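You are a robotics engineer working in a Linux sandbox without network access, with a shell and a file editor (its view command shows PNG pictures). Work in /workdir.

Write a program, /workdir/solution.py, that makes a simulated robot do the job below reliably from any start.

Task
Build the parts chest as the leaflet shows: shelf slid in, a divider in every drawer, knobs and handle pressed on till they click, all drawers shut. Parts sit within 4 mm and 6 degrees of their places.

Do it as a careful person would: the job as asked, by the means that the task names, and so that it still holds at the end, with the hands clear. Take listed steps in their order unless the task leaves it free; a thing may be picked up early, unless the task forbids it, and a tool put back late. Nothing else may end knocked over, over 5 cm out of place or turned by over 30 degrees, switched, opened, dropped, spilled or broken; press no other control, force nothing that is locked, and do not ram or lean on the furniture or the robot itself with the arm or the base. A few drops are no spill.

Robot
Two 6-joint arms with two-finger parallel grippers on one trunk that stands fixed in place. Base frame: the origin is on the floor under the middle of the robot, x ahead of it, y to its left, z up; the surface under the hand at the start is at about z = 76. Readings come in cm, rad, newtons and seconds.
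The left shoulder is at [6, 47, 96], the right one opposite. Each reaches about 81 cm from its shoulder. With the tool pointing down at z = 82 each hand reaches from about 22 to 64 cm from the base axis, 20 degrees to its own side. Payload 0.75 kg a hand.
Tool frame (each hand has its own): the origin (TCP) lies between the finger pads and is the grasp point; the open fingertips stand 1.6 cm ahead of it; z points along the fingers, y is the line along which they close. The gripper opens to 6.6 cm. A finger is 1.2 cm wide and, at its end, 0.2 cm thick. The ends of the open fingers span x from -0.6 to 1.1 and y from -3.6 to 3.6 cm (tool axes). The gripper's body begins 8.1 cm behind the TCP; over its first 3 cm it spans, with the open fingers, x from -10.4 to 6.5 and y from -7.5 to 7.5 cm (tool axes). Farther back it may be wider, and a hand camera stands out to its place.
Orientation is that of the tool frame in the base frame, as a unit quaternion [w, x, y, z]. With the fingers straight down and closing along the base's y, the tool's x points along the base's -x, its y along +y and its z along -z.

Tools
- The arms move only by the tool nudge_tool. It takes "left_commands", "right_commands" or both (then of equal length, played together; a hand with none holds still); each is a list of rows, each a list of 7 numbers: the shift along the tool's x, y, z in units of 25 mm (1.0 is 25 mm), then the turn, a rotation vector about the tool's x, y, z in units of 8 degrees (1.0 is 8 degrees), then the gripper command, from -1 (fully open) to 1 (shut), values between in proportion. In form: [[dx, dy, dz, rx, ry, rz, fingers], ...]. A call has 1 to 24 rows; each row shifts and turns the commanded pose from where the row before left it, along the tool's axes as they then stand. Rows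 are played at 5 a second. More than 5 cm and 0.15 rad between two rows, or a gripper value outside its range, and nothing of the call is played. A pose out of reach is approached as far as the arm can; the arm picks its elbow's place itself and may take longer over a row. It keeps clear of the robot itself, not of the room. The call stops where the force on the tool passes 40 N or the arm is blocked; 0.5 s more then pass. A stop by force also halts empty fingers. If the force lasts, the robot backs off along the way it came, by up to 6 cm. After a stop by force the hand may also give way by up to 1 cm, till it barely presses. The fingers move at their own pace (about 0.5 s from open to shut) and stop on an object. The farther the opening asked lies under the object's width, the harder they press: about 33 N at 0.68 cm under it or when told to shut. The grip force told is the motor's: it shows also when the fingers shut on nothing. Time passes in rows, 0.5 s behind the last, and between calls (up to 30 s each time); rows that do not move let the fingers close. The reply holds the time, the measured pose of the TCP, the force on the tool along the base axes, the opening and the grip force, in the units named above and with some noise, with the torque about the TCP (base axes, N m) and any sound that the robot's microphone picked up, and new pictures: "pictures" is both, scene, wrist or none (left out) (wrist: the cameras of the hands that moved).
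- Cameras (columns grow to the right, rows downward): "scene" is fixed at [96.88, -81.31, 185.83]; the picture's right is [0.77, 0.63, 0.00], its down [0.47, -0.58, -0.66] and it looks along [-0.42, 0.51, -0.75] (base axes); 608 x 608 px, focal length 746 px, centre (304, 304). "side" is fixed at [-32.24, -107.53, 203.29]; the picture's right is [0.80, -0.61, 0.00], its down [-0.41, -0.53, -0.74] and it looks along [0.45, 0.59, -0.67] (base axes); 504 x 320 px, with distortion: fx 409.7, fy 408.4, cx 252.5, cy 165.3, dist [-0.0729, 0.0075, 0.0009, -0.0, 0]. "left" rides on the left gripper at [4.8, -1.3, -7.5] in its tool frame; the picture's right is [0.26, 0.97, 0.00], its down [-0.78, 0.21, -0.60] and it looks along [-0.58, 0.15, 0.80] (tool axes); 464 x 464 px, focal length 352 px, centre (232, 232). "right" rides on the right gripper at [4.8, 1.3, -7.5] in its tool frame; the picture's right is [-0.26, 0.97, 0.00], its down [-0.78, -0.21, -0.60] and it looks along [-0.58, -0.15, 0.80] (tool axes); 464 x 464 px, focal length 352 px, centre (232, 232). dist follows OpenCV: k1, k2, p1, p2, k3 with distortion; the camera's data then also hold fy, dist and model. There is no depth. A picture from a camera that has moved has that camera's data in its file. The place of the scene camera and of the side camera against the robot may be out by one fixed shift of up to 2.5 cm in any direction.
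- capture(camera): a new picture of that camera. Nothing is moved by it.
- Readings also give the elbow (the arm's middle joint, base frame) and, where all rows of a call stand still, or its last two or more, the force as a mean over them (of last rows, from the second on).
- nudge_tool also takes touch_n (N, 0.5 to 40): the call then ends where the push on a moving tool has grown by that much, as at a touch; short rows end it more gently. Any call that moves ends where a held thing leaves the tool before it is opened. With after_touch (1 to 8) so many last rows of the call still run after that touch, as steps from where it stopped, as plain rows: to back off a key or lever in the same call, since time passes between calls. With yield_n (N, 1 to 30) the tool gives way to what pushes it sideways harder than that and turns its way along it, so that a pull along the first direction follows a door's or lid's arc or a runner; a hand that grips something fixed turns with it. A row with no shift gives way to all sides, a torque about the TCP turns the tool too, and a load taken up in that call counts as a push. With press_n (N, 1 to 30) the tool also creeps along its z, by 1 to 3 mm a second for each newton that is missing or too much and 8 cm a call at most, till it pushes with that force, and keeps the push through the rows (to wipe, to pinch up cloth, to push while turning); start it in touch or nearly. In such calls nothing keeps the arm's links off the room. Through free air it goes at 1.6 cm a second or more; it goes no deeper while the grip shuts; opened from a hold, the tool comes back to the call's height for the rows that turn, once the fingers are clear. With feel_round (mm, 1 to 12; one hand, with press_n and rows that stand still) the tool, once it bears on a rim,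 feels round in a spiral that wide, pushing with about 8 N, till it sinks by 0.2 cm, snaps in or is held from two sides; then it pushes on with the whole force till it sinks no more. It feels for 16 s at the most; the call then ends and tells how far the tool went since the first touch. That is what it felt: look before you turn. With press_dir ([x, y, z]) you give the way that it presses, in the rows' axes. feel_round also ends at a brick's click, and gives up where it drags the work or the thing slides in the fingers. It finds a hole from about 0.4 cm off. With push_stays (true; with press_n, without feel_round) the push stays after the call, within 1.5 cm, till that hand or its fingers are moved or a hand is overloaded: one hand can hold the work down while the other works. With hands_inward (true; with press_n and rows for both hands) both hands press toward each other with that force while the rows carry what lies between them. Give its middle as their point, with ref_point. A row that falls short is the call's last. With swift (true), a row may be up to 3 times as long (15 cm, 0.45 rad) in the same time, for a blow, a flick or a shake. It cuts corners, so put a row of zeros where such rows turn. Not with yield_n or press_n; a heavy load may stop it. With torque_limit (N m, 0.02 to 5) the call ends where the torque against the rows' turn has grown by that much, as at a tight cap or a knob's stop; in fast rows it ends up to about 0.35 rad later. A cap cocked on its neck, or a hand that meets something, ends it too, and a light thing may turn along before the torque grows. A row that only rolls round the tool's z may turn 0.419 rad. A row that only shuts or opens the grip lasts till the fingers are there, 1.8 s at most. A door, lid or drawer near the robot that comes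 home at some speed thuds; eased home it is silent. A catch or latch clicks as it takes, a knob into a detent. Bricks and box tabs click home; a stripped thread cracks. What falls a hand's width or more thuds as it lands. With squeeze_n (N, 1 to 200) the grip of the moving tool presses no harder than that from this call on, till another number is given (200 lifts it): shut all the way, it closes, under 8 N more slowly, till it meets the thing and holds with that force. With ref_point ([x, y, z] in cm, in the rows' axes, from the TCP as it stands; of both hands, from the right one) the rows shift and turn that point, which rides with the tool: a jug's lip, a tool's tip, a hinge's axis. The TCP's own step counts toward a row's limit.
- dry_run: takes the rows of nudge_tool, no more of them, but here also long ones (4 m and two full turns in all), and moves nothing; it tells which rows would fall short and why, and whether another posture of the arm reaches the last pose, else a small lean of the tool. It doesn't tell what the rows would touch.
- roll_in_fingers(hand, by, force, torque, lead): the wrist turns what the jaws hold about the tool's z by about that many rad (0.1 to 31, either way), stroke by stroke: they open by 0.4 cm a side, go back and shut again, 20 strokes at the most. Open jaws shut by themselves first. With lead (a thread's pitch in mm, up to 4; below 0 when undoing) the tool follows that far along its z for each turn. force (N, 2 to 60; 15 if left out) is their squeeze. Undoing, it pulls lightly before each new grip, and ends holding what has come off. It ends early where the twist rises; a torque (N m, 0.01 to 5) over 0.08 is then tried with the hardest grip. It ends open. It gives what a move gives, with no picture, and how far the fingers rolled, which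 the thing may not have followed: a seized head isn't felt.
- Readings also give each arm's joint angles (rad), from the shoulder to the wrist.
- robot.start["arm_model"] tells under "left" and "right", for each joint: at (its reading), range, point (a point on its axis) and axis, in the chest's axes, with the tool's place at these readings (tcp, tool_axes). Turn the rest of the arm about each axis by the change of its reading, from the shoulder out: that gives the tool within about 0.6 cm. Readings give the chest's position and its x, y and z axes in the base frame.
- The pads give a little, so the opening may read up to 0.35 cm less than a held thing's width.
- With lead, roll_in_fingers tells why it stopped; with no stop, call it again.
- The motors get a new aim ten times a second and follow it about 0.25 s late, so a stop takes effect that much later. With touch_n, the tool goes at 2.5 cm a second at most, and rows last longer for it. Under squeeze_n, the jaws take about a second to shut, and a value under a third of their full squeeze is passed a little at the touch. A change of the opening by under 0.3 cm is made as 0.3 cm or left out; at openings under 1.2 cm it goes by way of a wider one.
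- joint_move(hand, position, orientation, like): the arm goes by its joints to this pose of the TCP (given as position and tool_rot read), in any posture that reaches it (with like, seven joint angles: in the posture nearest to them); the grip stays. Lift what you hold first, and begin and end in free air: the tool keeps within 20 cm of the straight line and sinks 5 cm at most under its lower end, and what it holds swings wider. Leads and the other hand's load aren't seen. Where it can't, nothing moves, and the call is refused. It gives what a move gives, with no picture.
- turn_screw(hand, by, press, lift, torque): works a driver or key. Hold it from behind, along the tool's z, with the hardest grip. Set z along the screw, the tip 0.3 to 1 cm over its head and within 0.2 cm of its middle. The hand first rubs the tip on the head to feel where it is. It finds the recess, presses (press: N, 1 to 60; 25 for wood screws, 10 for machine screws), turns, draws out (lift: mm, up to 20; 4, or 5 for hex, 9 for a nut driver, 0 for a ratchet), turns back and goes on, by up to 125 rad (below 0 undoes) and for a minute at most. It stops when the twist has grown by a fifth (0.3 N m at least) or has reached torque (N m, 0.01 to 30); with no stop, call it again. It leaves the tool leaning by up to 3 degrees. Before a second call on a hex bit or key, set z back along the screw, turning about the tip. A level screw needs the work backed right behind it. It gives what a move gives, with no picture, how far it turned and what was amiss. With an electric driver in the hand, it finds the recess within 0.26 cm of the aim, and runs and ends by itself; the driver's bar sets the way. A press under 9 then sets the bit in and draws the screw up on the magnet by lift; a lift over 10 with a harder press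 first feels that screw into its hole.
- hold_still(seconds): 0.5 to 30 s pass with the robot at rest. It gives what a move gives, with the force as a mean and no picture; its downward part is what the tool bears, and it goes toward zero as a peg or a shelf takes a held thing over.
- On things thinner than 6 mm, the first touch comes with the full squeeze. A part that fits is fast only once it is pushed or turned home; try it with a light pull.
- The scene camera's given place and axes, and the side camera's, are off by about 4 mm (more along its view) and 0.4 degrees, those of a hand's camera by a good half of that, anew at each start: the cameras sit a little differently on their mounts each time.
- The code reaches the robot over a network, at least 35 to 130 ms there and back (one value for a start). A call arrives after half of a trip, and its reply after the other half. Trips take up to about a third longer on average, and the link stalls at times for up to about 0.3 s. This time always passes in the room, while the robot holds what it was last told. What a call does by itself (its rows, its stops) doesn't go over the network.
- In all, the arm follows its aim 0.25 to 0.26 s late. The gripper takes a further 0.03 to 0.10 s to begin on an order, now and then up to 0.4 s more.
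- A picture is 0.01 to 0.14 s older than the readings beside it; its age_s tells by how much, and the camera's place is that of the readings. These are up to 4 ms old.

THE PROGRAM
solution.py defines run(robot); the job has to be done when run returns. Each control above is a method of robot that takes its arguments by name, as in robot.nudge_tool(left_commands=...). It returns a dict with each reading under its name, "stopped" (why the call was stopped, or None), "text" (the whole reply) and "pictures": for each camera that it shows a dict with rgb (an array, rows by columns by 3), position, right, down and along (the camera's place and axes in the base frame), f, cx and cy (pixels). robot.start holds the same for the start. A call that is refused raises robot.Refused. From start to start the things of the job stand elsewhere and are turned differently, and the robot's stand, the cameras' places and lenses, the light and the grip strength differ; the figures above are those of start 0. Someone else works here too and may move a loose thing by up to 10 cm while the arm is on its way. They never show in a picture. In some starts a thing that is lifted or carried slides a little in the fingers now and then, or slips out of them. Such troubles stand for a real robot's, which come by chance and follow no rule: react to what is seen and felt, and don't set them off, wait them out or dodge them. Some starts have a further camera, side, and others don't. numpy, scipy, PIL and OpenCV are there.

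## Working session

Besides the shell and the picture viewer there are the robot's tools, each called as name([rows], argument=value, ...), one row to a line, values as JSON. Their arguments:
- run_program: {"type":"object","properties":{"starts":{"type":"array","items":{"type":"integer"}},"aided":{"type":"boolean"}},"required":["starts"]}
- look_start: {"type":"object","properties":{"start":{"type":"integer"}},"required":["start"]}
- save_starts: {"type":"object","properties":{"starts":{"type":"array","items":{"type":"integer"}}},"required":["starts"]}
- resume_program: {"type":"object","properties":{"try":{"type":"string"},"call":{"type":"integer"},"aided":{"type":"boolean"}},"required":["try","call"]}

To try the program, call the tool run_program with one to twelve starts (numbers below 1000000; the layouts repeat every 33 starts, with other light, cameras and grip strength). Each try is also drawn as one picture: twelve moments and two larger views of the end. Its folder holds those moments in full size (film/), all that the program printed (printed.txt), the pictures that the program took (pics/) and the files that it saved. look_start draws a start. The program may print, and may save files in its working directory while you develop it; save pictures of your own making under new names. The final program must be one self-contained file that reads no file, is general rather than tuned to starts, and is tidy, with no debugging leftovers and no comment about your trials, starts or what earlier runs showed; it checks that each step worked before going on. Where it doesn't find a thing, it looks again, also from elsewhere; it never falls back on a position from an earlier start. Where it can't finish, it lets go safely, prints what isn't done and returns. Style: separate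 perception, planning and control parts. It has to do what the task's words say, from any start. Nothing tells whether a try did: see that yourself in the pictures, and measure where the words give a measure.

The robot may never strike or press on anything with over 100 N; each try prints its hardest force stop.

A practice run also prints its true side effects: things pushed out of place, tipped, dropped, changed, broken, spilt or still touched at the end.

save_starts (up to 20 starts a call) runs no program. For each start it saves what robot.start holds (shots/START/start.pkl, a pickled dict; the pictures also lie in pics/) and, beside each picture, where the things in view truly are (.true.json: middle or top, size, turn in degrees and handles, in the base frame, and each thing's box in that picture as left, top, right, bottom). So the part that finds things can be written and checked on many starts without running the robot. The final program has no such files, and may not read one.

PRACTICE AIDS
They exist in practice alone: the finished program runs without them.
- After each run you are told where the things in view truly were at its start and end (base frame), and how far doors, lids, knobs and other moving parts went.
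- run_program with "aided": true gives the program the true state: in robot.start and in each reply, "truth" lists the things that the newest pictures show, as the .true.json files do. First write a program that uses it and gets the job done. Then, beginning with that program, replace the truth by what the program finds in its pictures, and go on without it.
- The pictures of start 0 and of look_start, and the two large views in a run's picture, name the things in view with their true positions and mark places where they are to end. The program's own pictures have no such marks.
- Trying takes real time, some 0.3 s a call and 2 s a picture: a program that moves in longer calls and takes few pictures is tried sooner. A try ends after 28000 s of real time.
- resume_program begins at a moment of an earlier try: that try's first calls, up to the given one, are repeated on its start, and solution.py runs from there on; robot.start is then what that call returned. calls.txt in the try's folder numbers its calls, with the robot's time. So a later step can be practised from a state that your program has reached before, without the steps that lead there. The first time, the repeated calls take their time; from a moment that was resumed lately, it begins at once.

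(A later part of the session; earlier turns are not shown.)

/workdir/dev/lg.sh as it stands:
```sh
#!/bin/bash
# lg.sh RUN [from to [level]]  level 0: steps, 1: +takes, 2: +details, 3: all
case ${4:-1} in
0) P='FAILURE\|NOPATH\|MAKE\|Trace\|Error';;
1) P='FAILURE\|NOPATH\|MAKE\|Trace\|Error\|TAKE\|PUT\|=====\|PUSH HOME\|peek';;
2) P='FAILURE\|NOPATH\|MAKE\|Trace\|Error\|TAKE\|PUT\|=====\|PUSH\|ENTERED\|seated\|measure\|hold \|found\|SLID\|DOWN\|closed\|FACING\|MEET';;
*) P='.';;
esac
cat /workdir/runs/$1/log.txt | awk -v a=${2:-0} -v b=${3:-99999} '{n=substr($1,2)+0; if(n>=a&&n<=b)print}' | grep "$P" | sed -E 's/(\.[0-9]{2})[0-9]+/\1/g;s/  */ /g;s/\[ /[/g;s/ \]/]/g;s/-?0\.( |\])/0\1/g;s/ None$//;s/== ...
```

run_program(starts=[157,158,159,160,161,163,164,170,181,183,186,166], aided=true)

```text
start 157: the program ran to its end; ended at 2392 s after 1620 calls; force stops 0; side effects: none; picture: runs/028_start157/film.png
truly, at the start (base frame, cm): chest case middle [53.6, -3.4, 81.3], turned 65.0 degrees; ribbed shelf middle [64.8, -37.1, 78.3], turned -83.0 degrees; small steel drawer middle [47.1, 31.1, 77.8], turned -109.0 degrees; drawer divider middle [50.3, -22.7, 78.4], turned -85.0 degrees; small steel drawer middle [43.3, 21.2, 77.8], turned -93.0 degrees; drawer divider middle [50.6, -25.9, 78.4], turned -85.0 degrees; small steel drawer middle [46.3, 10.9, 77.8], turned -90.0 degrees; drawer divider middle [50.8, -29.1, 78.4], turned -85.0 degrees; small steel drawer middle [61.1, 34.9, 77.8], turned -111.0 degrees; drawer divider middle [51.1, -32.3, 78.4], turned -85.0 degrees; small steel drawer middle [53.9, 19.8, 77.8], turned -89.0 degrees; drawer divider middle [51.4, -35.5, 78.4], turned -85.0 degrees; small steel drawer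 middle [57.5, 11.4, 77.8], turned -95.0 degrees; drawer divider middle [51.7, -38.7, 78.4], turned -85.0 degrees; red knob middle [38.1, -38.4, 76.8], turned -125.0 degrees; red knob middle [39.1, 5.7, 76.8], turned -110.0 degrees
truly, at the end (base frame, cm): chest case middle [55.5, -2.2, 81.3], turned -114.0 degrees; ribbed shelf middle [55.5, -2.2, 82.2], turned -114.0 degrees; small steel drawer middle [55.5, -2.1, 79.2], turned -114.0 degrees; drawer divider middle [58.0, 2.8, 79.2], turned -24.0 degrees; small steel drawer middle [57.8, 2.9, 83.5], turned -114.0 degrees; drawer divider middle [55.8, -2.3, 79.2], turned -24.0 degrees; small steel drawer middle [55.5, -2.3, 83.5], turned -114.0 degrees; drawer divider middle [53.4, -7.5, 83.5], turned -24.0 degrees; small steel drawer middle [53.1, -7.3, 79.2], turned -115.0 degrees; drawer divider middle [53.4, -7.4, 79.2], turned -25.0 degrees; small steel drawer middle [53.2, -7.3, 83.5], turned -114.0 degrees; drawer divider middle [58.1, 2.8, 83.5], turned -24.0 degrees; small steel drawer middle [57.7, 2.8, 79.2], turned -114.0 degrees; drawer divider middle [55.8, -2.4, 83.5], turned -24.0 degrees; red knob middle [53.6, 4.8, 83.5], turned 66.0 degrees; red knob middle [51.3, -0.3, 79.2], turned 66.0 degrees
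1620 calls 2 failures; left 0

start 158: the program ran to its end; ended at 2679 s after 1668 calls; force stops 0; side effects: none; picture: runs/028_start158/film.png
truly, at the start (base frame, cm): chest case middle [55.4, -14.9, 81.3], turned -98.0 degrees; ribbed shelf middle [63.0, -45.0, 78.3], turned -90.0 degrees; small steel drawer middle [45.0, 25.1, 77.8], turned -59.0 degrees; drawer divider middle [50.7, -39.3, 78.4], turned -80.0 degrees; small steel drawer middle [44.3, 13.5, 77.8], turned -77.0 degrees; drawer divider middle [51.2, -42.4, 78.4], turned -80.0 degrees; small steel drawer middle [41.8, -1.1, 77.8], turned -88.0 degrees; drawer divider middle [51.8, -45.6, 78.4], turned -80.0 degrees; small steel drawer middle [63.7, 24.2, 77.8], turned -103.0 degrees; drawer divider middle [52.4, -48.7, 78.4], turned -80.0 degrees; small steel drawer middle [56.4, 13.2, 77.8], turned -92.0 degrees; drawer divider middle [52.9, -51.9, 78.4], turned -80.0 degrees; small steel drawer middle [54.8, 2.3, 77.8], turned -94.0 degrees; drawer divider middle [53.5, -55.0, 78.4], turned -80.0 degrees; red knob middle [42.1, -24.9, 76.8], turned 102.0 degrees; red knob middle [37.8, -53.9, 76.8], turned -152.0 degrees
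truly, at the end (base frame, cm): chest case middle [50.2, 0.5, 81.3], turned -112.0 degrees; ribbed shelf middle [50.2, 0.4, 82.2], turned -112.0 degrees; small steel drawer middle [52.4, 5.7, 79.2], turned -112.0 degrees; drawer divider middle [52.6, 5.6, 83.5], turned -22.0 degrees; small steel drawer middle [50.3, 0.5, 83.5], turned -112.0 degrees; drawer divider middle [48.3, -4.9, 79.2], turned 158.0 degrees; small steel drawer middle [50.2, 0.4, 79.2], turned -112.0 degrees; drawer divider middle [48.4, -4.8, 83.5], turned -22.0 degrees; small steel drawer middle [48.1, -4.8, 79.2], turned -112.0 degrees; drawer divider middle [52.7, 5.6, 79.2], turned 158.0 degrees; small steel drawer middle [48.2, -4.7, 83.5], turned -112.0 degrees; drawer divider middle [50.6, 0.4, 83.5], turned -22.0 degrees; small steel drawer middle [52.4, 5.7, 83.5], turned -112.0 degrees; drawer divider middle [50.4, 0.2, 79.2], turned -22.0 degrees; red knob middle [48.1, 7.5, 79.2], turned 68.0 degrees; red knob middle [43.8, -3.1, 79.2], turned -112.0 degrees
1668 calls 3 failures; left 0

start 159: the program ran to its end; ended at 2957 s after 1706 calls; force stops 1, the hardest at 40 N; side effects: none; picture: runs/028_start159/film.png
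truly, at the start (base frame, cm): chest case middle [52.7, -6.8, 81.3], turned -94.0 degrees; ribbed shelf middle [68.4, -29.1, 77.9], turned -97.0 degrees; small steel drawer middle [46.8, 34.8, 77.8], turned -89.0 degrees; drawer divider middle [52.5, -20.6, 78.4], turned -96.0 degrees; small steel drawer middle [47.8, 26.2, 77.8], turned -81.0 degrees; drawer divider middle [52.2, -23.8, 78.4], turned -96.0 degrees; small steel drawer middle [41.5, 17.1, 77.8], turned -79.0 degrees; drawer divider middle [51.9, -26.9, 78.4], turned -96.0 degrees; small steel drawer middle [64.3, 37.8, 77.8], turned -55.0 degrees; drawer divider middle [51.5, -30.1, 78.4], turned -96.0 degrees; small steel drawer middle [59.8, 26.5, 77.8], turned -91.0 degrees; drawer divider middle [51.2, -33.3, 78.4], turned -96.0 degrees; small steel drawer middle [59.0, 14.8, 77.8], turned -67.0 degrees; drawer divider middle [50.9, -36.5, 78.4], turned -96.0 degrees; red knob middle [37.6, -33.5, 76.8], turned 148.0 degrees; red knob middle [41.7, -43.5, 76.9], turned -123.0 degrees
truly, at the end (base frame, cm): chest case middle [51.3, -10.1, 81.3], turned -140.0 degrees; ribbed shelf middle [51.4, -10.0, 82.2], turned -140.0 degrees; small steel drawer middle [55.6, -6.5, 83.5], turned -140.0 degrees; drawer divider middle [47.1, -14.1, 79.2], turned 130.0 degrees; small steel drawer middle [51.3, -10.2, 79.2], turned -140.0 degrees; drawer divider middle [47.1, -14.0, 83.5], turned 130.0 degrees; small steel drawer middle [51.4, -10.1, 83.5], turned -140.0 degrees; drawer divider middle [55.7, -6.7, 83.5], turned 130.0 degrees; small steel drawer middle [47.0, -13.8, 83.5], turned -140.0 degrees; drawer divider middle [55.9, -6.5, 79.2], turned 130.0 degrees; small steel drawer middle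 [55.6, -6.4, 79.2], turned -140.0 degrees; drawer divider middle [51.4, -10.4, 79.2], turned 130.0 degrees; small steel drawer middle [47.0, -13.8, 79.2], turned -140.0 degrees; drawer divider middle [51.5, -10.4, 83.5], turned 130.0 degrees; red knob middle [44.0, -10.2, 83.5], turned 40.0 degrees; red knob middle [52.6, -3.0, 83.5], turned 40.0 degrees
1706 calls 8 failures; left 2

start 160: the program ran to its end; ended at 2518 s after 1553 calls; force stops 0; side effects: none; picture: runs/028_start160/film.png
truly, at the start (base frame, cm): chest case middle [54.9, -6.7, 81.3], turned -99.0 degrees; ribbed shelf middle [66.5, -34.0, 78.3], turned -72.0 degrees; small steel drawer middle [42.6, 29.5, 77.8], turned -87.0 degrees; drawer divider middle [50.5, -27.7, 78.4], turned -82.0 degrees; small steel drawer middle [43.9, 22.1, 77.8], turned -92.0 degrees; drawer divider middle [50.9, -30.8, 78.4], turned -82.0 degrees; small steel drawer middle [46.7, 11.1, 77.8], turned -63.0 degrees; drawer divider middle [51.3, -34.0, 78.4], turned -82.0 degrees; small steel drawer middle [62.4, 32.9, 77.8], turned -125.0 degrees; drawer divider middle [51.7, -37.2, 78.4], turned -82.0 degrees; small steel drawer middle [58.3, 23.5, 77.8], turned -87.0 degrees; drawer divider middle [52.1, -40.4, 78.4], turned -82.0 degrees; small steel drawer middle [57.5, 10.7, 77.8], turned -88.0 degrees; drawer divider middle [52.6, -43.5, 78.4], turned -82.0 degrees; red knob middle [39.3, -26.0, 76.8], turned -151.0 degrees; red knob middle [42.1, -48.7, 76.8], turned -179.0 degrees
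truly, at the end (base frame, cm): chest case middle [59.4, -2.6, 81.3], turned -114.0 degrees; ribbed shelf middle [59.4, -2.8, 82.2], turned -114.0 degrees; small steel drawer middle [59.4, -2.8, 83.5], turned -113.0 degrees; drawer divider middle [61.9, 2.1, 83.5], turned -24.0 degrees; small steel drawer middle [61.8, 2.6, 79.2], turned -114.0 degrees; drawer divider middle [59.7, -2.9, 79.2], turned -24.0 degrees; small steel drawer middle [57.2, -7.9, 83.5], turned -114.0 degrees; drawer divider middle [62.0, 2.5, 79.2], turned 156.0 degrees; small steel drawer middle [61.6, 2.3, 83.5], turned -114.0 degrees; drawer divider middle [57.5, -8.1, 83.5], turned 156.0 degrees; small steel drawer middle [57.2, -7.9, 79.2], turned -114.0 degrees; drawer divider middle [57.5, -8.1, 79.2], turned -24.0 degrees; small steel drawer middle [59.4, -2.7, 79.2], turned -114.0 degrees; drawer divider middle [59.7, -2.9, 83.5], turned 157.0 degrees; red knob middle [55.2, -0.9, 79.2], turned -114.0 degrees; red knob middle [55.2, -1.0, 83.5], turned -113.0 degrees
1553 calls 3 failures; left 0

start 161: the program ran to its end; ended at 2667 s after 1721 calls; force stops 0; side effects: none; picture: runs/028_start161/film.png
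truly, at the start (base frame, cm): chest case middle [54.2, 0.5, 81.3], turned -174.0 degrees; ribbed shelf middle [65.2, -47.3, 77.7], turned 98.0 degrees; small steel drawer middle [47.7, 34.7, 77.8], turned -57.0 degrees; drawer divider middle [52.8, -27.7, 78.4], turned -92.0 degrees; small steel drawer middle [46.1, 21.8, 77.8], turned -82.0 degrees; drawer divider middle [52.7, -30.9, 78.4], turned -92.0 degrees; small steel drawer middle [44.8, 12.0, 77.8], turned -81.0 degrees; drawer divider middle [52.6, -34.1, 78.4], turned -92.0 degrees; small steel drawer middle [65.7, 34.2, 77.8], turned -53.0 degrees; drawer divider middle [52.4, -37.3, 78.4], turned -92.0 degrees; small steel drawer middle [59.6, 22.4, 77.8], turned -77.0 degrees; drawer divider middle [52.3, -40.5, 78.4], turned -92.0 degrees; small steel drawer middle [57.8, 11.7, 77.8], turned -84.0 degrees; drawer divider middle [52.2, -43.7, 78.4], turned -92.0 degrees; red knob middle [37.4, -33.0, 76.8], turned -71.0 degrees; red knob middle [63.3, -9.6, 76.8], turned -174.0 degrees
truly, at the end (base frame, cm): chest case middle [56.4, 2.8, 81.3], turned -106.0 degrees; ribbed shelf middle [56.4, 2.6, 82.2], turned 74.0 degrees; small steel drawer middle [56.4, 2.5, 83.5], turned -106.0 degrees; drawer divider middle [55.1, -2.8, 83.5], turned -16.0 degrees; small steel drawer middle [58.0, 7.9, 83.5], turned -106.0 degrees; drawer divider middle [56.7, 2.4, 83.5], turned 164.0 degrees; small steel drawer middle [56.5, 2.7, 79.2], turned -106.0 degrees; drawer divider middle [58.3, 7.8, 83.5], turned -17.0 degrees; small steel drawer middle [58.1, 8.2, 79.2], turned -106.0 degrees; drawer divider middle [58.4, 8.1, 79.2], turned -17.0 degrees; small steel drawer middle [54.9, -2.7, 83.5],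 turned -106.0 degrees; drawer divider middle [55.2, -2.8, 79.2], turned -16.0 degrees; small steel drawer middle [54.9, -2.7, 79.2], turned -106.0 degrees; drawer divider middle [56.8, 2.5, 79.2], turned 163.0 degrees; red knob middle [52.0, 3.8, 83.5], turned -106.0 degrees; red knob middle [53.7, 9.5, 79.2], turned 74.0 degrees
1721 calls 1 failures; left 0

start 163: the program ran to its end; ended at 2950 s after 1958 calls; force stops 0; side effects: none; picture: runs/028_start163/film.png
truly, at the start (base frame, cm): chest case middle [59.3, 9.5, 81.3], turned -91.0 degrees; ribbed shelf middle [61.2, -23.7, 78.3], turned -88.0 degrees; small steel drawer middle [45.0, 42.1, 77.8], turned -129.0 degrees; drawer divider middle [52.2, -15.5, 78.4], turned -90.0 degrees; small steel drawer middle [46.4, 32.4, 77.8], turned -90.0 degrees; drawer divider middle [52.2, -18.7, 78.4], turned -90.0 degrees; small steel drawer middle [43.6, 21.8, 77.8], turned -64.0 degrees; drawer divider middle [52.2, -21.9, 78.4], turned -90.0 degrees; small steel drawer middle [58.2, 42.7, 77.8], turned -104.0 degrees; drawer divider middle [52.2, -25.1, 78.4], turned -90.0 degrees; small steel drawer middle [59.7, 30.3, 77.8], turned -98.0 degrees; drawer divider middle [52.2, -28.3, 78.4], turned -90.0 degrees; small steel drawer middle [58.4, 22.9, 77.8], turned -90.0 degrees; drawer divider middle [52.2, -31.5, 78.4], turned -90.0 degrees; red knob middle [61.3, -41.2, 76.9], turned 14.0 degrees; red knob middle [43.7, -3.5, 76.8], turned -92.0 degrees
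truly, at the end (base frame, cm): chest case middle [67.9, 17.4, 81.3], turned -90.0 degrees; ribbed shelf middle [68.0, 17.5, 82.2], turned -90.0 degrees; drawer divider middle [68.3, 17.4, 79.2], turned -1.0 degrees; small steel drawer middle [68.0, 17.5, 83.5], turned -90.0 degrees; drawer divider middle [68.2, 11.8, 79.2], turned -2.0 degrees; small steel drawer middle [67.9, 12.0, 83.5], turned -90.0 degrees; drawer divider middle [68.2, 23.0, 79.2], turned -180.0 degrees; small steel drawer middle [68.0, 17.4, 79.2], turned -90.0 degrees; drawer divider middle [68.2, 22.9, 83.5], turned 180.0 degrees; small steel drawer middle [67.9, 23.1, 79.2], turned -90.0 degrees; drawer divider middle [68.2, 17.5, 83.5], turned 180.0 degrees; small steel drawer middle [68.0, 23.0, 83.5], turned -90.0 degrees; drawer divider middle [68.2, 12.0, 83.5], turned 180.0 degrees; red knob middle [63.3, 23.1, 79.2], turned -90.0 degrees; red knob middle [63.4, 23.0, 83.5], turned -90.0 degrees; red knob middle [63.3, 11.9, 79.2], turned -91.0 degrees
1958 calls 10 failures; left 2

start 164: the program ran to its end; ended at 2623 s after 1672 calls; force stops 0; side effects: none; picture: runs/028_start164/film.png
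truly, at the start (base frame, cm): chest case middle [54.6, 0.3, 81.3], turned 110.0 degrees; ribbed shelf middle [72.3, -29.3, 77.7], turned -18.0 degrees; small steel drawer middle [42.9, 37.5, 77.8], turned -107.0 degrees; drawer divider middle [54.0, -21.2, 78.4], turned -99.0 degrees; small steel drawer middle [44.9, 28.3, 77.8], turned -96.0 degrees; drawer divider middle [53.5, -24.3, 78.4], turned -99.0 degrees; small steel drawer middle [44.6, 20.4, 77.8], turned -85.0 degrees; drawer divider middle [53.0, -27.5, 78.4], turned -99.0 degrees; small steel drawer middle [56.8, 38.3, 77.8], turned -116.0 degrees; drawer divider middle [52.5, -30.6, 78.4], turned -99.0 degrees; small steel drawer middle [58.1, 28.7, 77.8], turned -90.0 degrees; drawer divider middle [52.0, -33.8, 78.4], turned -99.0 degrees; small steel drawer middle [58.1, 18.8, 77.8], turned -70.0 degrees; drawer divider middle [51.5, -37.0, 78.4], turned -99.0 degrees; red knob middle [43.7, -12.3, 76.8], turned -114.0 degrees; red knob middle [37.3, -18.7, 76.9], turned -164.0 degrees
truly, at the end (base frame, cm): chest case middle [55.2, 1.5, 81.3], turned -105.0 degrees; ribbed shelf middle [55.3, 1.6, 82.2], turned -105.0 degrees; small steel drawer middle [53.9, -3.7, 83.5], turned -105.0 degrees; drawer divider middle [54.1, -4.1, 79.2], turned 165.0 degrees; small steel drawer middle [55.3, 1.6, 83.5], turned -105.0 degrees; drawer divider middle [55.6, 1.6, 79.2], turned 165.0 degrees; small steel drawer middle [56.7, 7.0, 79.2], turned -105.0 degrees; drawer divider middle [55.5, 1.4, 83.5], turned 165.0 degrees; small steel drawer middle [56.7, 7.0, 83.5], turned -105.0 degrees; drawer divider middle [57.0, 7.0, 79.2], turned 165.0 degrees; small steel drawer middle [55.3, 1.6,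 79.2], turned -105.0 degrees; drawer divider middle [54.2, -3.7, 83.5], turned 165.0 degrees; small steel drawer middle [53.8, -4.0, 79.2], turned -105.0 degrees; drawer divider middle [57.1, 6.9, 83.5], turned 165.0 degrees; red knob middle [52.3, 8.2, 83.5], turned 75.0 degrees; red knob middle [50.8, 2.7, 83.5], turned 75.0 degrees
1672 calls 2 failures; left 0

start 170: the program ran to its end; ended at 2238 s after 1546 calls; force stops 0; side effects: none; picture: runs/028_start170/film.png
truly, at the start (base frame, cm): chest case middle [54.6, -6.0, 81.3], turned -91.0 degrees; ribbed shelf middle [69.1, -32.5, 77.9], turned 59.0 degrees; small steel drawer middle [41.6, 28.9, 77.8], turned -92.0 degrees; drawer divider middle [52.3, -25.1, 78.4], turned -90.0 degrees; small steel drawer middle [47.6, 21.2, 77.8], turned -82.0 degrees; drawer divider middle [52.3, -28.3, 78.4], turned -90.0 degrees; small steel drawer middle [48.0, 13.4, 77.8], turned -84.0 degrees; drawer divider middle [52.3, -31.5, 78.4], turned -90.0 degrees; small steel drawer middle [62.5, 30.8, 77.8], turned -93.0 degrees; drawer divider middle [52.4, -34.7, 78.4], turned -90.0 degrees; small steel drawer middle [58.4, 21.4, 77.8], turned -92.0 degrees; drawer divider middle [52.4, -37.9, 78.4], turned -90.0 degrees; small steel drawer middle [59.3, 11.0, 77.8], turned -80.0 degrees; drawer divider middle [52.4, -41.1, 78.4], turned -90.0 degrees; red knob middle [51.1, 7.7, 76.9], turned 102.0 degrees; red knob middle [69.8, -48.9, 76.8], turned 134.0 degrees
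truly, at the end (base frame, cm): chest case middle [56.5, -0.7, 81.3], turned -116.0 degrees; ribbed shelf middle [56.5, -0.8, 82.2], turned 64.0 degrees; small steel drawer middle [54.1, -5.8, 83.5], turned -116.0 degrees; drawer divider middle [59.2, 3.9, 83.5], turned -27.0 degrees; small steel drawer middle [56.5, -0.8, 83.5], turned -116.0 degrees; drawer divider middle [59.3, 4.2, 79.2], turned -26.0 degrees; small steel drawer middle [56.5, -0.8, 79.2], turned -116.0 degrees; drawer divider middle [54.3, -6.0, 79.2], turned -26.0 degrees; small steel drawer middle [59.1, 4.4, 79.2], turned -116.0 degrees; drawer divider middle [56.8, -1.0, 83.5], turned -26.0 degrees; small steel drawer middle [54.0, -5.8, 79.2], turned -116.0 degrees; drawer divider middle [54.4, -6.0, 83.5], turned -26.0 degrees; small steel drawer middle [58.9, 4.1, 83.5], turned -116.0 degrees; drawer divider middle [56.8, -1.0, 79.2], turned -26.0 degrees; red knob middle [49.9, -3.8, 83.5], turned 64.0 degrees; red knob middle [52.4, 1.3, 83.5], turned 64.0 degrees
1546 calls 0 failures; left 0

start 181: the program ran to its end; ended at 2861 s after 1835 calls; force stops 0; side effects: none; picture: runs/028_start181/film.png
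truly, at the start (base frame, cm): chest case middle [55.6, 2.2, 81.3], turned -103.0 degrees; ribbed shelf middle [72.1, -19.8, 77.9], turned 174.0 degrees; small steel drawer middle [43.2, 41.4, 77.8], turned -72.0 degrees; drawer divider middle [54.8, -13.8, 78.4], turned -95.0 degrees; small steel drawer middle [45.9, 32.7, 77.8], turned -89.0 degrees; drawer divider middle [54.5, -17.0, 78.4], turned -95.0 degrees; small steel drawer middle [46.2, 23.4, 77.8], turned -88.0 degrees; drawer divider middle [54.2, -20.1, 78.4], turned -95.0 degrees; small steel drawer middle [67.4, 43.4, 77.8], turned -92.0 degrees; drawer divider middle [53.9, -23.3, 78.4], turned -95.0 degrees; small steel drawer middle [57.2, 35.0, 77.8], turned -100.0 degrees; drawer divider middle [53.6, -26.5, 78.4], turned -95.0 degrees; small steel drawer middle [57.4, 19.4, 77.8], turned -96.0 degrees; drawer divider middle [53.3, -29.7, 78.4], turned -95.0 degrees; red knob middle [56.4, -40.1, 76.8], turned -102.0 degrees; red knob middle [45.7, 1.6, 76.9], turned -56.0 degrees
truly, at the end (base frame, cm): chest case middle [46.8, 8.0, 81.3], turned -73.0 degrees; ribbed shelf middle [46.9, 7.9, 82.2], turned 107.0 degrees; small steel drawer middle [46.9, 8.0, 79.2], turned -73.0 degrees; drawer divider middle [47.1, 8.1, 79.2], turned -163.0 degrees; small steel drawer middle [46.9, 7.8, 83.5], turned -73.0 degrees; drawer divider middle [48.8, 2.8, 83.5], turned 17.0 degrees; small steel drawer middle [45.3, 13.2, 83.5], turned -73.0 degrees; drawer divider middle [45.4, 13.6, 79.2], turned -163.0 degrees; small steel drawer middle [48.5, 2.7, 83.5], turned -73.0 degrees; drawer divider middle [47.2, 7.9, 83.5], turned -163.0 degrees; small steel drawer middle [45.2, 13.5, 79.2],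 turned -73.0 degrees; drawer divider middle [48.8, 2.7, 79.2], turned 16.0 degrees; small steel drawer middle [48.5, 2.6, 79.2], turned -73.0 degrees; drawer divider middle [45.6, 13.2, 83.5], turned 17.0 degrees; red knob middle [40.8, 11.8, 83.5], turned 107.0 degrees; red knob middle [42.5, 6.6, 79.2], turned 107.0 degrees
1835 calls 9 failures; left 2

start 183: the program ran to its end; ended at 2620 s after 1643 calls; force stops 0; side effects: none; picture: runs/028_start183/film.png
truly, at the start (base frame, cm): chest case middle [50.7, 6.1, 81.3], turned 94.0 degrees; ribbed shelf middle [68.1, -33.1, 77.9], turned 93.0 degrees; small steel drawer middle [45.3, 44.3, 77.8], turned -102.0 degrees; drawer divider middle [52.6, -13.8, 78.4], turned -88.0 degrees; small steel drawer middle [42.1, 34.2, 77.8], turned -86.0 degrees; drawer divider middle [52.7, -17.0, 78.4], turned -88.0 degrees; small steel drawer middle [41.8, 21.1, 77.8], turned -75.0 degrees; drawer divider middle [52.8, -20.2, 78.4], turned -88.0 degrees; small steel drawer middle [70.9, 42.3, 77.8], turned -114.0 degrees; drawer divider middle [52.9, -23.4, 78.4], turned -88.0 degrees; small steel drawer middle [56.5, 29.8, 77.8], turned -89.0 degrees; drawer divider middle [53.0, -26.6, 78.4], turned -88.0 degrees; small steel drawer middle [52.5, 19.6, 77.8], turned -92.0 degrees; drawer divider middle [53.2, -29.8, 78.4], turned -88.0 degrees; red knob middle [58.6, 6.8, 76.8], turned -81.0 degrees; red knob middle [48.9, -39.3, 76.9], turned 4.0 degrees
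truly, at the end (base frame, cm): chest case middle [55.8, 3.2, 81.3], turned -108.0 degrees; ribbed shelf middle [55.8, 3.2, 82.2], turned 72.0 degrees; small steel drawer middle [57.6, 8.5, 83.5], turned -108.0 degrees; drawer divider middle [54.4, -2.3, 83.5], turned -18.0 degrees; small steel drawer middle [55.8, 3.3, 79.2], turned -108.0 degrees; drawer divider middle [54.5, -2.2, 79.2], turned -18.0 degrees; small steel drawer middle [55.9, 3.2, 83.5], turned -108.0 degrees; drawer divider middle [57.8, 8.4, 83.5], turned 162.0 degrees; small steel drawer middle [54.1, -2.1, 83.5], turned -108.0 degrees; drawer divider middle [57.8, 8.3, 79.2], turned -17.0 degrees; small steel drawer middle [57.6, 8.4, 79.2], turned -108.0 degrees; drawer divider middle [56.2, 3.2, 79.2], turned 162.0 degrees; small steel drawer middle [54.1, -2.1, 79.2], turned -108.0 degrees; drawer divider middle [56.1, 3.1, 83.5], turned -18.0 degrees; red knob middle [51.5, 4.7, 79.2], turned 72.0 degrees; red knob middle [53.2, 9.9, 79.2], turned 72.0 degrees
1643 calls 1 failures; left 0

start 186: the program ran to its end; ended at 2624 s after 1730 calls; force stops 0; side effects: none; picture: runs/028_start186/film.png
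truly, at the start (base frame, cm): chest case middle [59.7, 8.1, 81.3], turned -10.0 degrees; ribbed shelf middle [76.9, -28.9, 77.7], turned -111.0 degrees; small steel drawer middle [51.3, 38.2, 77.8], turned -83.0 degrees; drawer divider middle [55.3, -18.8, 78.4], turned -75.0 degrees; small steel drawer middle [53.1, 29.4, 77.8], turned -93.0 degrees; drawer divider middle [56.1, -21.9, 78.4], turned -75.0 degrees; small steel drawer middle [47.4, 19.4, 77.8], turned -110.0 degrees; drawer divider middle [56.9, -24.9, 78.4], turned -75.0 degrees; small steel drawer middle [63.2, 37.8, 77.8], turned -70.0 degrees; drawer divider middle [57.8, -28.0, 78.4], turned -75.0 degrees; small steel drawer middle [64.8, 28.0, 77.8], turned -96.0 degrees; drawer divider middle [58.6, -31.1, 78.4], turned -75.0 degrees; small steel drawer middle [62.4, 19.3, 77.8], turned -78.0 degrees; drawer divider middle [59.5, -34.2, 78.4], turned -75.0 degrees; red knob middle [54.1, -8.3, 76.8], turned 164.0 degrees; red knob middle [59.5, -3.9, 76.8], turned -110.0 degrees
truly, at the end (base frame, cm): chest case middle [60.9, -4.6, 81.3], turned -112.0 degrees; ribbed shelf middle [60.9, -4.7, 82.2], turned -112.0 degrees; small steel drawer middle [60.9, -4.8, 83.5], turned -112.0 degrees; drawer divider middle [59.1, -10.0, 83.5], turned -22.0 degrees; small steel drawer middle [58.8, -9.8, 79.2], turned -112.0 degrees; drawer divider middle [63.3, 0.5, 79.2], turned -22.0 degrees; small steel drawer middle [63.0, 0.4, 83.5], turned -112.0 degrees; drawer divider middle [61.2, -4.9, 79.2], turned -23.0 degrees; small steel drawer middle [60.9, -4.7, 79.2], turned -112.0 degrees; drawer divider middle [61.2, -4.9, 83.5], turned 157.0 degrees; small steel drawer middle [63.0, 0.7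, 79.2], turned -112.0 degrees; drawer divider middle [59.1, -10.0, 79.2], turned -23.0 degrees; small steel drawer middle [58.8, -9.8, 83.5], turned -112.0 degrees; drawer divider middle [63.2, 0.2, 83.5], turned 158.0 degrees; red knob middle [54.5, -8.1, 79.2], turned 68.0 degrees; red knob middle [56.6, -3.0, 83.5], turned 68.0 degrees
1730 calls 0 failures; left 0

start 166: the program ran to its end; ended at 2726 s after 1746 calls; force stops 0; side effects: none; picture: runs/028_start166/film.png
truly, at the start (base frame, cm): chest case middle [57.3, -12.3, 81.3], turned -99.0 degrees; ribbed shelf middle [62.7, -42.6, 78.3], turned -92.0 degrees; small steel drawer middle [42.6, 19.8, 77.8], turned -96.0 degrees; drawer divider middle [53.0, -38.3, 78.4], turned -89.0 degrees; small steel drawer middle [43.7, 12.1, 77.8], turned -89.0 degrees; drawer divider middle [53.0, -41.5, 78.4], turned -89.0 degrees; small steel drawer middle [47.4, 3.2, 77.8], turned -74.0 degrees; drawer divider middle [53.1, -44.7, 78.4], turned -89.0 degrees; small steel drawer middle [56.8, 21.9, 77.8], turned -82.0 degrees; drawer divider middle [53.1, -47.9, 78.4], turned -89.0 degrees; small steel drawer middle [58.5, 12.3, 77.8], turned -88.0 degrees; drawer divider middle [53.2, -51.1, 78.4], turned -89.0 degrees; small steel drawer middle [59.2, 4.1, 77.8], turned -96.0 degrees; drawer divider middle [53.2, -54.3, 78.4], turned -89.0 degrees; red knob middle [48.4, -30.9, 76.8], turned -85.0 degrees; red knob middle [48.4, -21.3, 76.8], turned 179.0 degrees
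truly, at the end (base frame, cm): chest case middle [48.5, 6.5, 81.3], turned -74.0 degrees; ribbed shelf middle [48.5, 6.5, 82.2], turned -74.0 degrees; small steel drawer middle [47.0, 11.9, 83.5], turned -74.0 degrees; drawer divider middle [47.2, 12.0, 79.2], turned 16.0 degrees; small steel drawer middle [48.5, 6.6, 83.5], turned -74.0 degrees; drawer divider middle [48.8, 6.4, 79.2], turned 16.0 degrees; small steel drawer middle [50.0, 1.2, 83.5], turned -74.0 degrees; drawer divider middle [50.2, 1.3, 83.5], turned 16.0 degrees; small steel drawer middle [50.0, 1.1, 79.2], turned -75.0 degrees; drawer divider middle [48.7, 6.7, 83.5], turned -165.0 degrees; small steel drawer middle [48.5, 6.4, 79.2], turned -74.0 degrees; drawer divider middle [47.3, 11.9, 83.5], turned 16.0 degrees; small steel drawer middle [47.0, 11.8, 79.2], turned -74.0 degrees; drawer divider middle [50.3, 1.3, 79.2], turned 15.0 degrees; red knob middle [45.5, -0.1, 79.2], turned -75.0 degrees; red knob middle [44.0, 5.4, 83.5], turned -74.0 degrees
1746 calls 2 failures; left 0
```

```bash
cd /workdir/runs; for s in 157 158 159 160 161 163 164 170 181 183 186 166; do echo "== $s"; grep FAILURE 028_start$s/log.txt | sed 's/experiment>//' | cut -c1-170; done
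```

```text
== 157
[363] FAILURE the drawer is not where it was fit_divider>shift>carry>take>close_on>measure cpu35 w494
[636] FAILURE stopped in row 5 (left hand): the held thing left the tool; the commanded pose is now the measured one fit_divider>shift>carry>put>travel_and_look>travel>go
== 158
[634] FAILURE the drawer has slid in the fingers fit_knob>check_hold cpu56 w791
[1112] FAILURE the drawer has slid in the fingers fit_knob>take>check_hold cpu88 w1380
[1243] FAILURE the handle is not where it was fit_drawer>shift>shift>carry>put>measure cpu97 w1551
== 159
[605] FAILURE the knob is not where it was fit_knob>fetch>take>close_on>measure cpu64 w792
[1523] FAILURE the handle does not go home push_home cpu158 w1964
[1568] FAILURE the handle does not go home push_home cpu161 w2026
[1596] FAILURE no handle is found fit_handle>loose cpu164 w2079
[1623] FAILURE no handle is found fit_handle>loose cpu168 w2132
[1650] FAILURE no handle is found fit_handle>loose cpu171 w2180
[1677] FAILURE no handle is found fit_handle>loose cpu174 w2227
[1704] FAILURE no handle is found fit_handle>loose cpu176 w2274
== 160
[116] FAILURE stopped in row 6 (left hand): the held thing left the tool; the commanded pose is now the measured one fit_divider>shift>make_room>shift>carry>put>travel_an
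[143] FAILURE the handle is not where it was fit_divider>shift>make_room>shift>carry>take>close_on>measure cpu40 w294
[214] FAILURE the drawer is not where it was fit_divider>shift>carry>take>close_on>measure cpu67 w420
== 161
[1019] FAILURE the right hand cannot reach [48.9 -0.1 85.5] fit_knob>attempts>steer>steer>move>follow>follow>rows_along>joints_for cpu95 w1290
== 163
[169] FAILURE the shelf does not go in fit_shelf>slide_in>enter>attempts cpu21 w254
[1300] FAILURE the handle is not where it was fit_drawer>shift>make_room>shift>carry>take>close_on>measure cpu119 w1678
[1513] FAILURE the drawer has slid in the fingers fit_drawer>fetch>take>check_hold cpu142 w1940
[1939] FAILURE the handle does not go in fit_handle>enter>attempts cpu179 w2465
[1941] FAILURE no room to put down the handle regroup>put_down>plan_put cpu179 w2467
[1943] FAILURE no room to put down the handle regroup>put_down>plan_put cpu180 w2469
[1945] FAILURE no room to put down the handle regroup>put_down>plan_put cpu180 w2470
[1947] FAILURE no room to put down the handle regroup>put_down>plan_put cpu180 w2471
[1949] FAILURE no room to put down the handle regroup>put_down>plan_put cpu180 w2473
[1951] FAILURE no room to put down the handle regroup>put_down>plan_put cpu180 w2474
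== 164
[404] FAILURE stopped in row 3 (left hand): the held thing left the tool; the commanded pose is now the measured one fit_divider>store_drawers>shift>carry>put>travel_and_
[880] FAILURE the drawer has slid in the fingers fit_knob>check_hold cpu83 w1110
== 170
== 181
[508] FAILURE the drawer is not where it was fit_divider>shift>carry>take>close_on>measure cpu57 w672
[638] FAILURE stopped in row 6 (left hand): the held thing left the tool; the commanded pose is now the measured one fit_divider>store_drawers>shift>carry>put>travel_and_
[1816] FAILURE the handle does not go in fit_handle>enter>attempts cpu173 w2419
[1818] FAILURE no room to put down the handle regroup>put_down>plan_put cpu173 w2422
[1820] FAILURE no room to put down the handle regroup>put_down>plan_put cpu173 w2423
[1822] FAILURE no room to put down the handle regroup>put_down>plan_put cpu173 w2425
[1824] FAILURE no room to put down the handle regroup>put_down>plan_put cpu173 w2427
[1826] FAILURE no room to put down the handle regroup>put_down>plan_put cpu173 w2429
[1828] FAILURE no room to put down the handle regroup>put_down>plan_put cpu173 w2430
== 183
[117] FAILURE the shelf is not where it was fit_shelf>fetch>take>close_on>measure cpu66 w302
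== 186
== 166
[656] FAILURE the knob is not where it was fit_knob>fetch>take>close_on>measure cpu65 w880
[1284] FAILURE the drawer does not go in fit_drawer>slide_in>enter>attempts cpu118 w1692
```

```bash
cd /workdir/dev; W=170 ./lg.sh 028_start159 1470 1600 3 | cut -c1-170 | head -90
```

```text
1470 FEEL ['the right tool went since the first touch: [0.21, -0.04, -0.21]']
1471 sighting handle left [-0.4 -0.06 -0.46 -1.72 -1.5 1.67] 0.68 26
1471 sighting case left [-0.05 0 -0.05 0.03 -0.06 -0.2] 0.74 133
1471 sighting handle right [0 0 0 0 0 0] 0.0 0
1471 sighting case right [-0.35 0.06 0.03 0.03 0.23 0.58] 0.85 28
1471 trust [0.96 0.98 0.77] 15.1
1471 SIGHT handle lead [-0.15 0.24 -0.54] rot [-0.26 -1.17 2.34] ERR
1471 ENTERED 1.24 of 0.5 [-0.15 0.24]
1472 PUSH 6 [49.15 -12.69 87.93] [-2.9 -4.3 17.7] []
1473 PUSH 13 [49.16 -12.72 87.93] [-3.8 -4.8 26.3] []
1474 PUSH 0 [49.17 -12.69 87.93] [-1.1 -0.1 10.9] []
1476 = pushing a handle home cpu154 w1914
1476 PUSH HOME handle right 0 0 20 1.33
1479 measure case [51.42 -9.66 75.8 -49.6 0.41] [-0.87 0.34 -0.06 0 -0.05 -2.87] 0.75 49
1479 seated handle [-0.14 -0.17 -0.32 0 0 0.16] 0.55 33
1479 PUSH HOME handle right 180 0 -20 1.33
1481 measure case [51.41 -9.69 75.86 -49.47 0.45] [0.02 -0.02 0.01 -0.12 0.13 0.13] 0.8 52
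1481 seated handle [0.28 0.15 -0.61 0 0 0] 0.55 35
1486 PUSH 6 [50.46 -9.78 89.7] [1.2 0.8 3.] []
1487 PUSH 13 [50.01 -10.14 87.75] [-0.9 -1.8 1.1] []
1488 PUSH 20 [49.92 -10.16 87.41] [-1.8 -2.5 8.9] []
1489 PUSH 26 [49.95 -10.16 87.41] [-3. -4.3 16.2] []
1490 PUSH 31 [49.96 -10.16 87.4] [-3.2 -4.6 23.8] []
1491 PUSH 36 [49.97 -10.17 87.4] [-4.1 -4.6 31.6] []
1492 PUSH 0 [50.36 -9.77 89.06] [0.8 0.3 -3.2] []
1493 PUSH HOME handle right 180 0 -20 1.33
1494 measure case [51.43 -9.68 75.85 -49.63 0.44] [0.01 0.02 0 -0.1 0.09 -0.16] 0.8 51
1494 seated handle [0.28 0.16 -0.66 0 0 -0.24] 0.6 35
1500 PUSH 6 [52.64 -8. 91.17] [-3.5 -3.4 10.5] []
1501 PUSH 13 [52.65 -7.99 91.17] [-6.9 -6.7 18.2] []
1502 PUSH 20 [52.68 -8.01 91.15] [-0.2 -2. 31.2] []
1503 PUSH 26 [52.69 -8.01 91.16] [-13.4 -12.1 32.2] []
1504 PUSH 31 [52.65 -7.94 91.25] [-4.2 -3.6 0.6] ['stopped in row 3 (right hand): the force on the tool passed its limit at 40 N (the readings are from after the stop); t
1505 PUSH 0 [52.68 -7.97 91.26] [0.7 1.1 0.9] []
1506 PUSH HOME handle right 180 0 -20 1.33
1507 measure case [51.37 -9.7 75.82 -49.54 0.46] [-0.03 -0.05 -0.04 -0.12 0.08 0.1] 0.78 61
1507 seated handle [0.32 0.15 -0.62 0 0 0.03] 0.57 35
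1515 PUSH 6 [48.73 -11.38 89.72] [0.3 0.3 2.5] []
1516 PUSH 13 [48.36 -11.66 88.22] [-2.5 -1.7 4.3] []
1517 PUSH 20 [48.39 -11.67 88.2] [1. 0.1 16.9] []
1518 PUSH 26 [48.39 -11.68 88.21] [-3.5 -3. 21.7] []
1519 PUSH 31 [48.41 -11.68 88.21] [-0.8 -1.2 28.9] []
1520 PUSH 36 [48.4 -11.69 88.21] [-5.2 -4.3 32.7] []
1521 PUSH 0 [48.65 -11.48 88.97] [1.3 1.8 -3.5] []
1522 PUSH HOME handle right 180 0 -20 1.33
1523 measure case [51.43 -9.66 75.85 -49.62 0.43] [0.01 0.06 -0.01 -0.07 0.03 -0.09] 0.8 51
1523 seated handle [0.32 0.16 -0.52 0 0 -0.08] 0.54 35
1523 FAILURE the handle does not go home push_home cpu158 w1964
1546 confirm leaflet [-0.01 0 0 0.01 0 -0.03] 0.94 95
1546 confirm case [-0.01 -0.02 0 0 0 0.12] 0.84 282
1546 confirm long strip [0.02 0.04 0 0 0 -0.13] 1.0 205
1546 confirm rack [0.12 -0.11 0 0 0 -0.85] 0.84 247
1546 confirm short strip [0 -0.04 0 0 0 0] 0.99 162
1546 confirm rest [-0.01 0.02 0 0 0 -0.55] 0.89 118
1548 = pushing a handle home cpu159 w2004
1548 PUSH HOME handle right 0 0 35 2.42
1549 measure case [51.46 -9.69 75.83 -49.9 0.64] [0.05 0.03 -0.03 0.02 -0.35 -0.4] 0.88 78
1549 seated handle [-0.11 -0.26 -0.85 0 0 0.35] 0.57 35
1556 PUSH 6 [50.76 -10.73 89.62] [1.4 0.1 1.9] []
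1557 PUSH 13 [50.15 -11.13 87.68] [-1.1 0.2 1.9] []
1558 PUSH 20 [50.09 -11.29 87.28] [-0.9 -1. 11.] []
1559 PUSH 26 [50.09 -11.3 87.27] [-1.5 -2.6 17.7] []
1560 PUSH 31 [50.09 -11.31 87.27] [-2.3 -1.9 23.6] []
1561 PUSH 36 [50.11 -11.3 87.27] [-5.9 -5.9 29.7] []
1562 PUSH 0 [50.65 -10.78 89.1] [1.2 2. -2.6] []
1563 PUSH HOME handle right 0 0 35 2.42
1564 measure case [51.37 -9.59 75.96 -49.66 0.36] [-0.13 -0.01 0.1 -0.04 0.27 0.24] 0.91 69
1564 seated handle [-0.25 0.03 -0.98 0 0 -0.36] 0.51 35
1564 PUSH HOME handle right 180 0 -35 2.42
1566 measure case [51.41 -9.66 75.89 -49.44 0.45] [0.08 -0.02 0.03 -0.08 0.01 0.23] 0.96 43
1566 seated handle [0.24 0.04 -1.23 0 0 0.11] 0.43 30
1566 PUSH HOME handle right 0 -10 20 2.58
1568 measure case [51.38 -9.64 75.87 -49.72 0.41] [-0.04 -0.01 0.01 -0.08 0.12 -0.28] 0.91 64
1568 seated handle [-0.18 -0.08 0.43 0 0 0.57] 0.46 36
1568 FAILURE the handle does not go home push_home cpu161 w2026
1591 confirm leaflet [0 0.03 0 -0.01 0 0.02] 0.94 95
1591 confirm case [0.03 0.03 0 0 0 0.23] 0.9 274
1591 confirm long strip [-0.02 0.02 0 0 0 0.1] 1.0 206
1591 confirm rack [0 0.06 0 0 0 0.04] 0.84 242
1591 confirm short strip [0 0 0 0 0 0] 0.99 164
1591 confirm rest [-0.01 0 0 0 0 0.08] 0.87 119
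1591 handles []
1595 confirm leaflet [0 0 0 0 0 0.01] 0.93 95
1595 confirm case [0.01 0 0 0 0 -0.13] 0.79 377
1595 confirm long strip [0 0.02 0 0 0 -0.01] 0.98 182
1595 confirm rack [-0.16 -0.13 0 0 0 1.05] 0.91 214
1595 confirm short strip [0 0 0 0 0 0.01] 0.99 139
1595 confirm rest [-0.05 0.04 0 0 0 0.08] 0.84 137
1595 handles []
1596 = fitting a handle cpu164 w2079
```

```bash
cd /workdir/dev; cat lg.sh; cat kv.py fv2.py | head -70
```

```text
#!/bin/bash
# lg.sh RUN [from to [level]]  level 0: steps, 1: +takes, 2: +details, 3: all
case ${4:-1} in
0) P='FAILURE\|NOPATH\|MAKE\|Trace\|Error';;
1) P='FAILURE\|NOPATH\|MAKE\|Trace\|Error\|TAKE\|PUT\|=====\|PUSH HOME\|peek';;
2) P='FAILURE\|NOPATH\|MAKE\|Trace\|Error\|TAKE\|PUT\|=====\|PUSH\|ENTERED\|seated\|measure\|hold \|found\|SLID\|DOWN\|closed\|FACING\|MEET';;
*) P='.';;
esac
cat /workdir/runs/$1/log.txt | awk -v a=${2:-0} -v b=${3:-99999} '{n=substr($1,2)+0; if(n>=a&&n<=b)print}' | grep "$P" | sed -E 's/(\.[0-9]{2})[0-9]+/\1/g;s/  */ /g;s/\[ /[/g;s/ \]/]/g;s/-?0\.( |\])/0\1/g;s/ None$//;s/===== /= /;s/^\[([0-9]+)\]/\1/' | cut -c1-${W:-140}
from lib import *
# kv.py run cols size half sel(tag@calls) : crops about the (last) placed thing
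D,arms,V=load_run('/workdir/runs/'+sys.argv[1]); ims=[];lab=[]
for a in sys.argv[5:]:
    t,c=a.split('@'); name=None
    if '/' in c: c,name=c.split('/')
    C=list(eval('np.r_['+c+']'))
    for tag,k,pl in D['fits']:
        v=V[tag][k]
        if tag in t.split(',') and v.call in C and (name is None or any(n==name for n,_ in pl)):
            pl=[(SHAPES[n],f) for n,f in pl]; s,F=[p for p in pl if p[0].name==name][-1] if name else pl[0]
            ims.append(crop(v,apply(F,s.middle),float(sys.argv[4]),int(sys.argv[3]),pl,.7,[q for q in pl if q[0].opaque])); lab.append(f'{tag}{v.call}{v.arm.side[0]}')
cv2.imwrite('/workdir/v/a.png',mont(ims,int(sys.argv[2]),lab))
from lib import *
# fv2.py run cols size tag@calls ... : whole pictures
D,arms,V=load_run('/workdir/runs/'+sys.argv[1]); ims=[];lab=[];seen=set()
for a in sys.argv[4:]:
    t,c=a.split('@'); C=list(eval('np.r_['+c+']'))
    for tag,k,pl in D['fits']:
        v=V[tag][k]
        if tag in t.split(',') and v.call in C and v.at not in seen:
            seen.add(v.at); pl=[(SHAPES[n],f) for n,f in pl]
            ims.append(cv2.resize(flip(draw(v,pl,1,.7)),(int(sys.argv[3]),)*2,interpolation=cv2.INTER_AREA)); lab.append(f'{tag}{v.call}{v.arm.side[0]}')
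cv2.imwrite('/workdir/v/a.png',mont(ims,int(sys.argv[2]),lab))
```

```bash
cd /workdir/dev; W=150 ./lg.sh 028_start159 1435 1470 3 | grep -v "sighting\|trust" | cut -c1-150 | head -40; python3 kv.py 028_start159 4 330 7 o,w@1460:1472/handle home@1479,1481,1494,1507,1549,1568/handle
```

```text
1436 WATCH [-14. 20.04 19.95]
1438 SIGHT handle lead [0.08 -0.05 3.33] rot [-0.61 -1.81 -1.2] ERR
1439 SIGHT handle lead [0.07 -0.07 3.32] rot [-0.6 -3.37 -1.67] ERR
1441 steer [0.01 0.01 -0.09]
1442 SIGHT handle lead [0.11 0.04 1.41] rot [0.04 -0.99 0.22] ERR
1448 steer [0.01 0.01 0.11]
1450 SIGHT handle lead [0.02 0.06 0.88] rot [0.54 -1.26 -0.13] ERR
1450 ENTERED -0.18 of 0.5 [0.02 0.06]
1451 FEEL ['the right tool went since the first touch: [-0.41, 0.22, -0.77]', 'stopped in row 2 (right hand): it sank and bears again, or is held from
1452 SIGHT handle lead [-1.17 -0.09 -0.16] rot [0.23 -1.24 3.04] ERR
1452 ENTERED 0.86 of 0.5 [-1.17 -0.09]
1454 SIGHT handle lead [-1.37 -0.36 0.78] rot [-1.73 1.23 2.36] ERR
1461 steer [0.04 -0.03 -0.06]
1462 SIGHT handle lead [-0.35 0 1.35] rot [-0.87 -1.05 1.47] ERR
1467 steer [0.02 0.02 0.01]
1469 SIGHT handle lead [-0.08 0.08 0.73] rot [0.77 0.92 0.76] ERR
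1469 ENTERED -0.03 of 0.5 [-0.08 0.08]
1470 FEEL ['the right tool went since the first touch: [0.21, -0.04, -0.21]']
```

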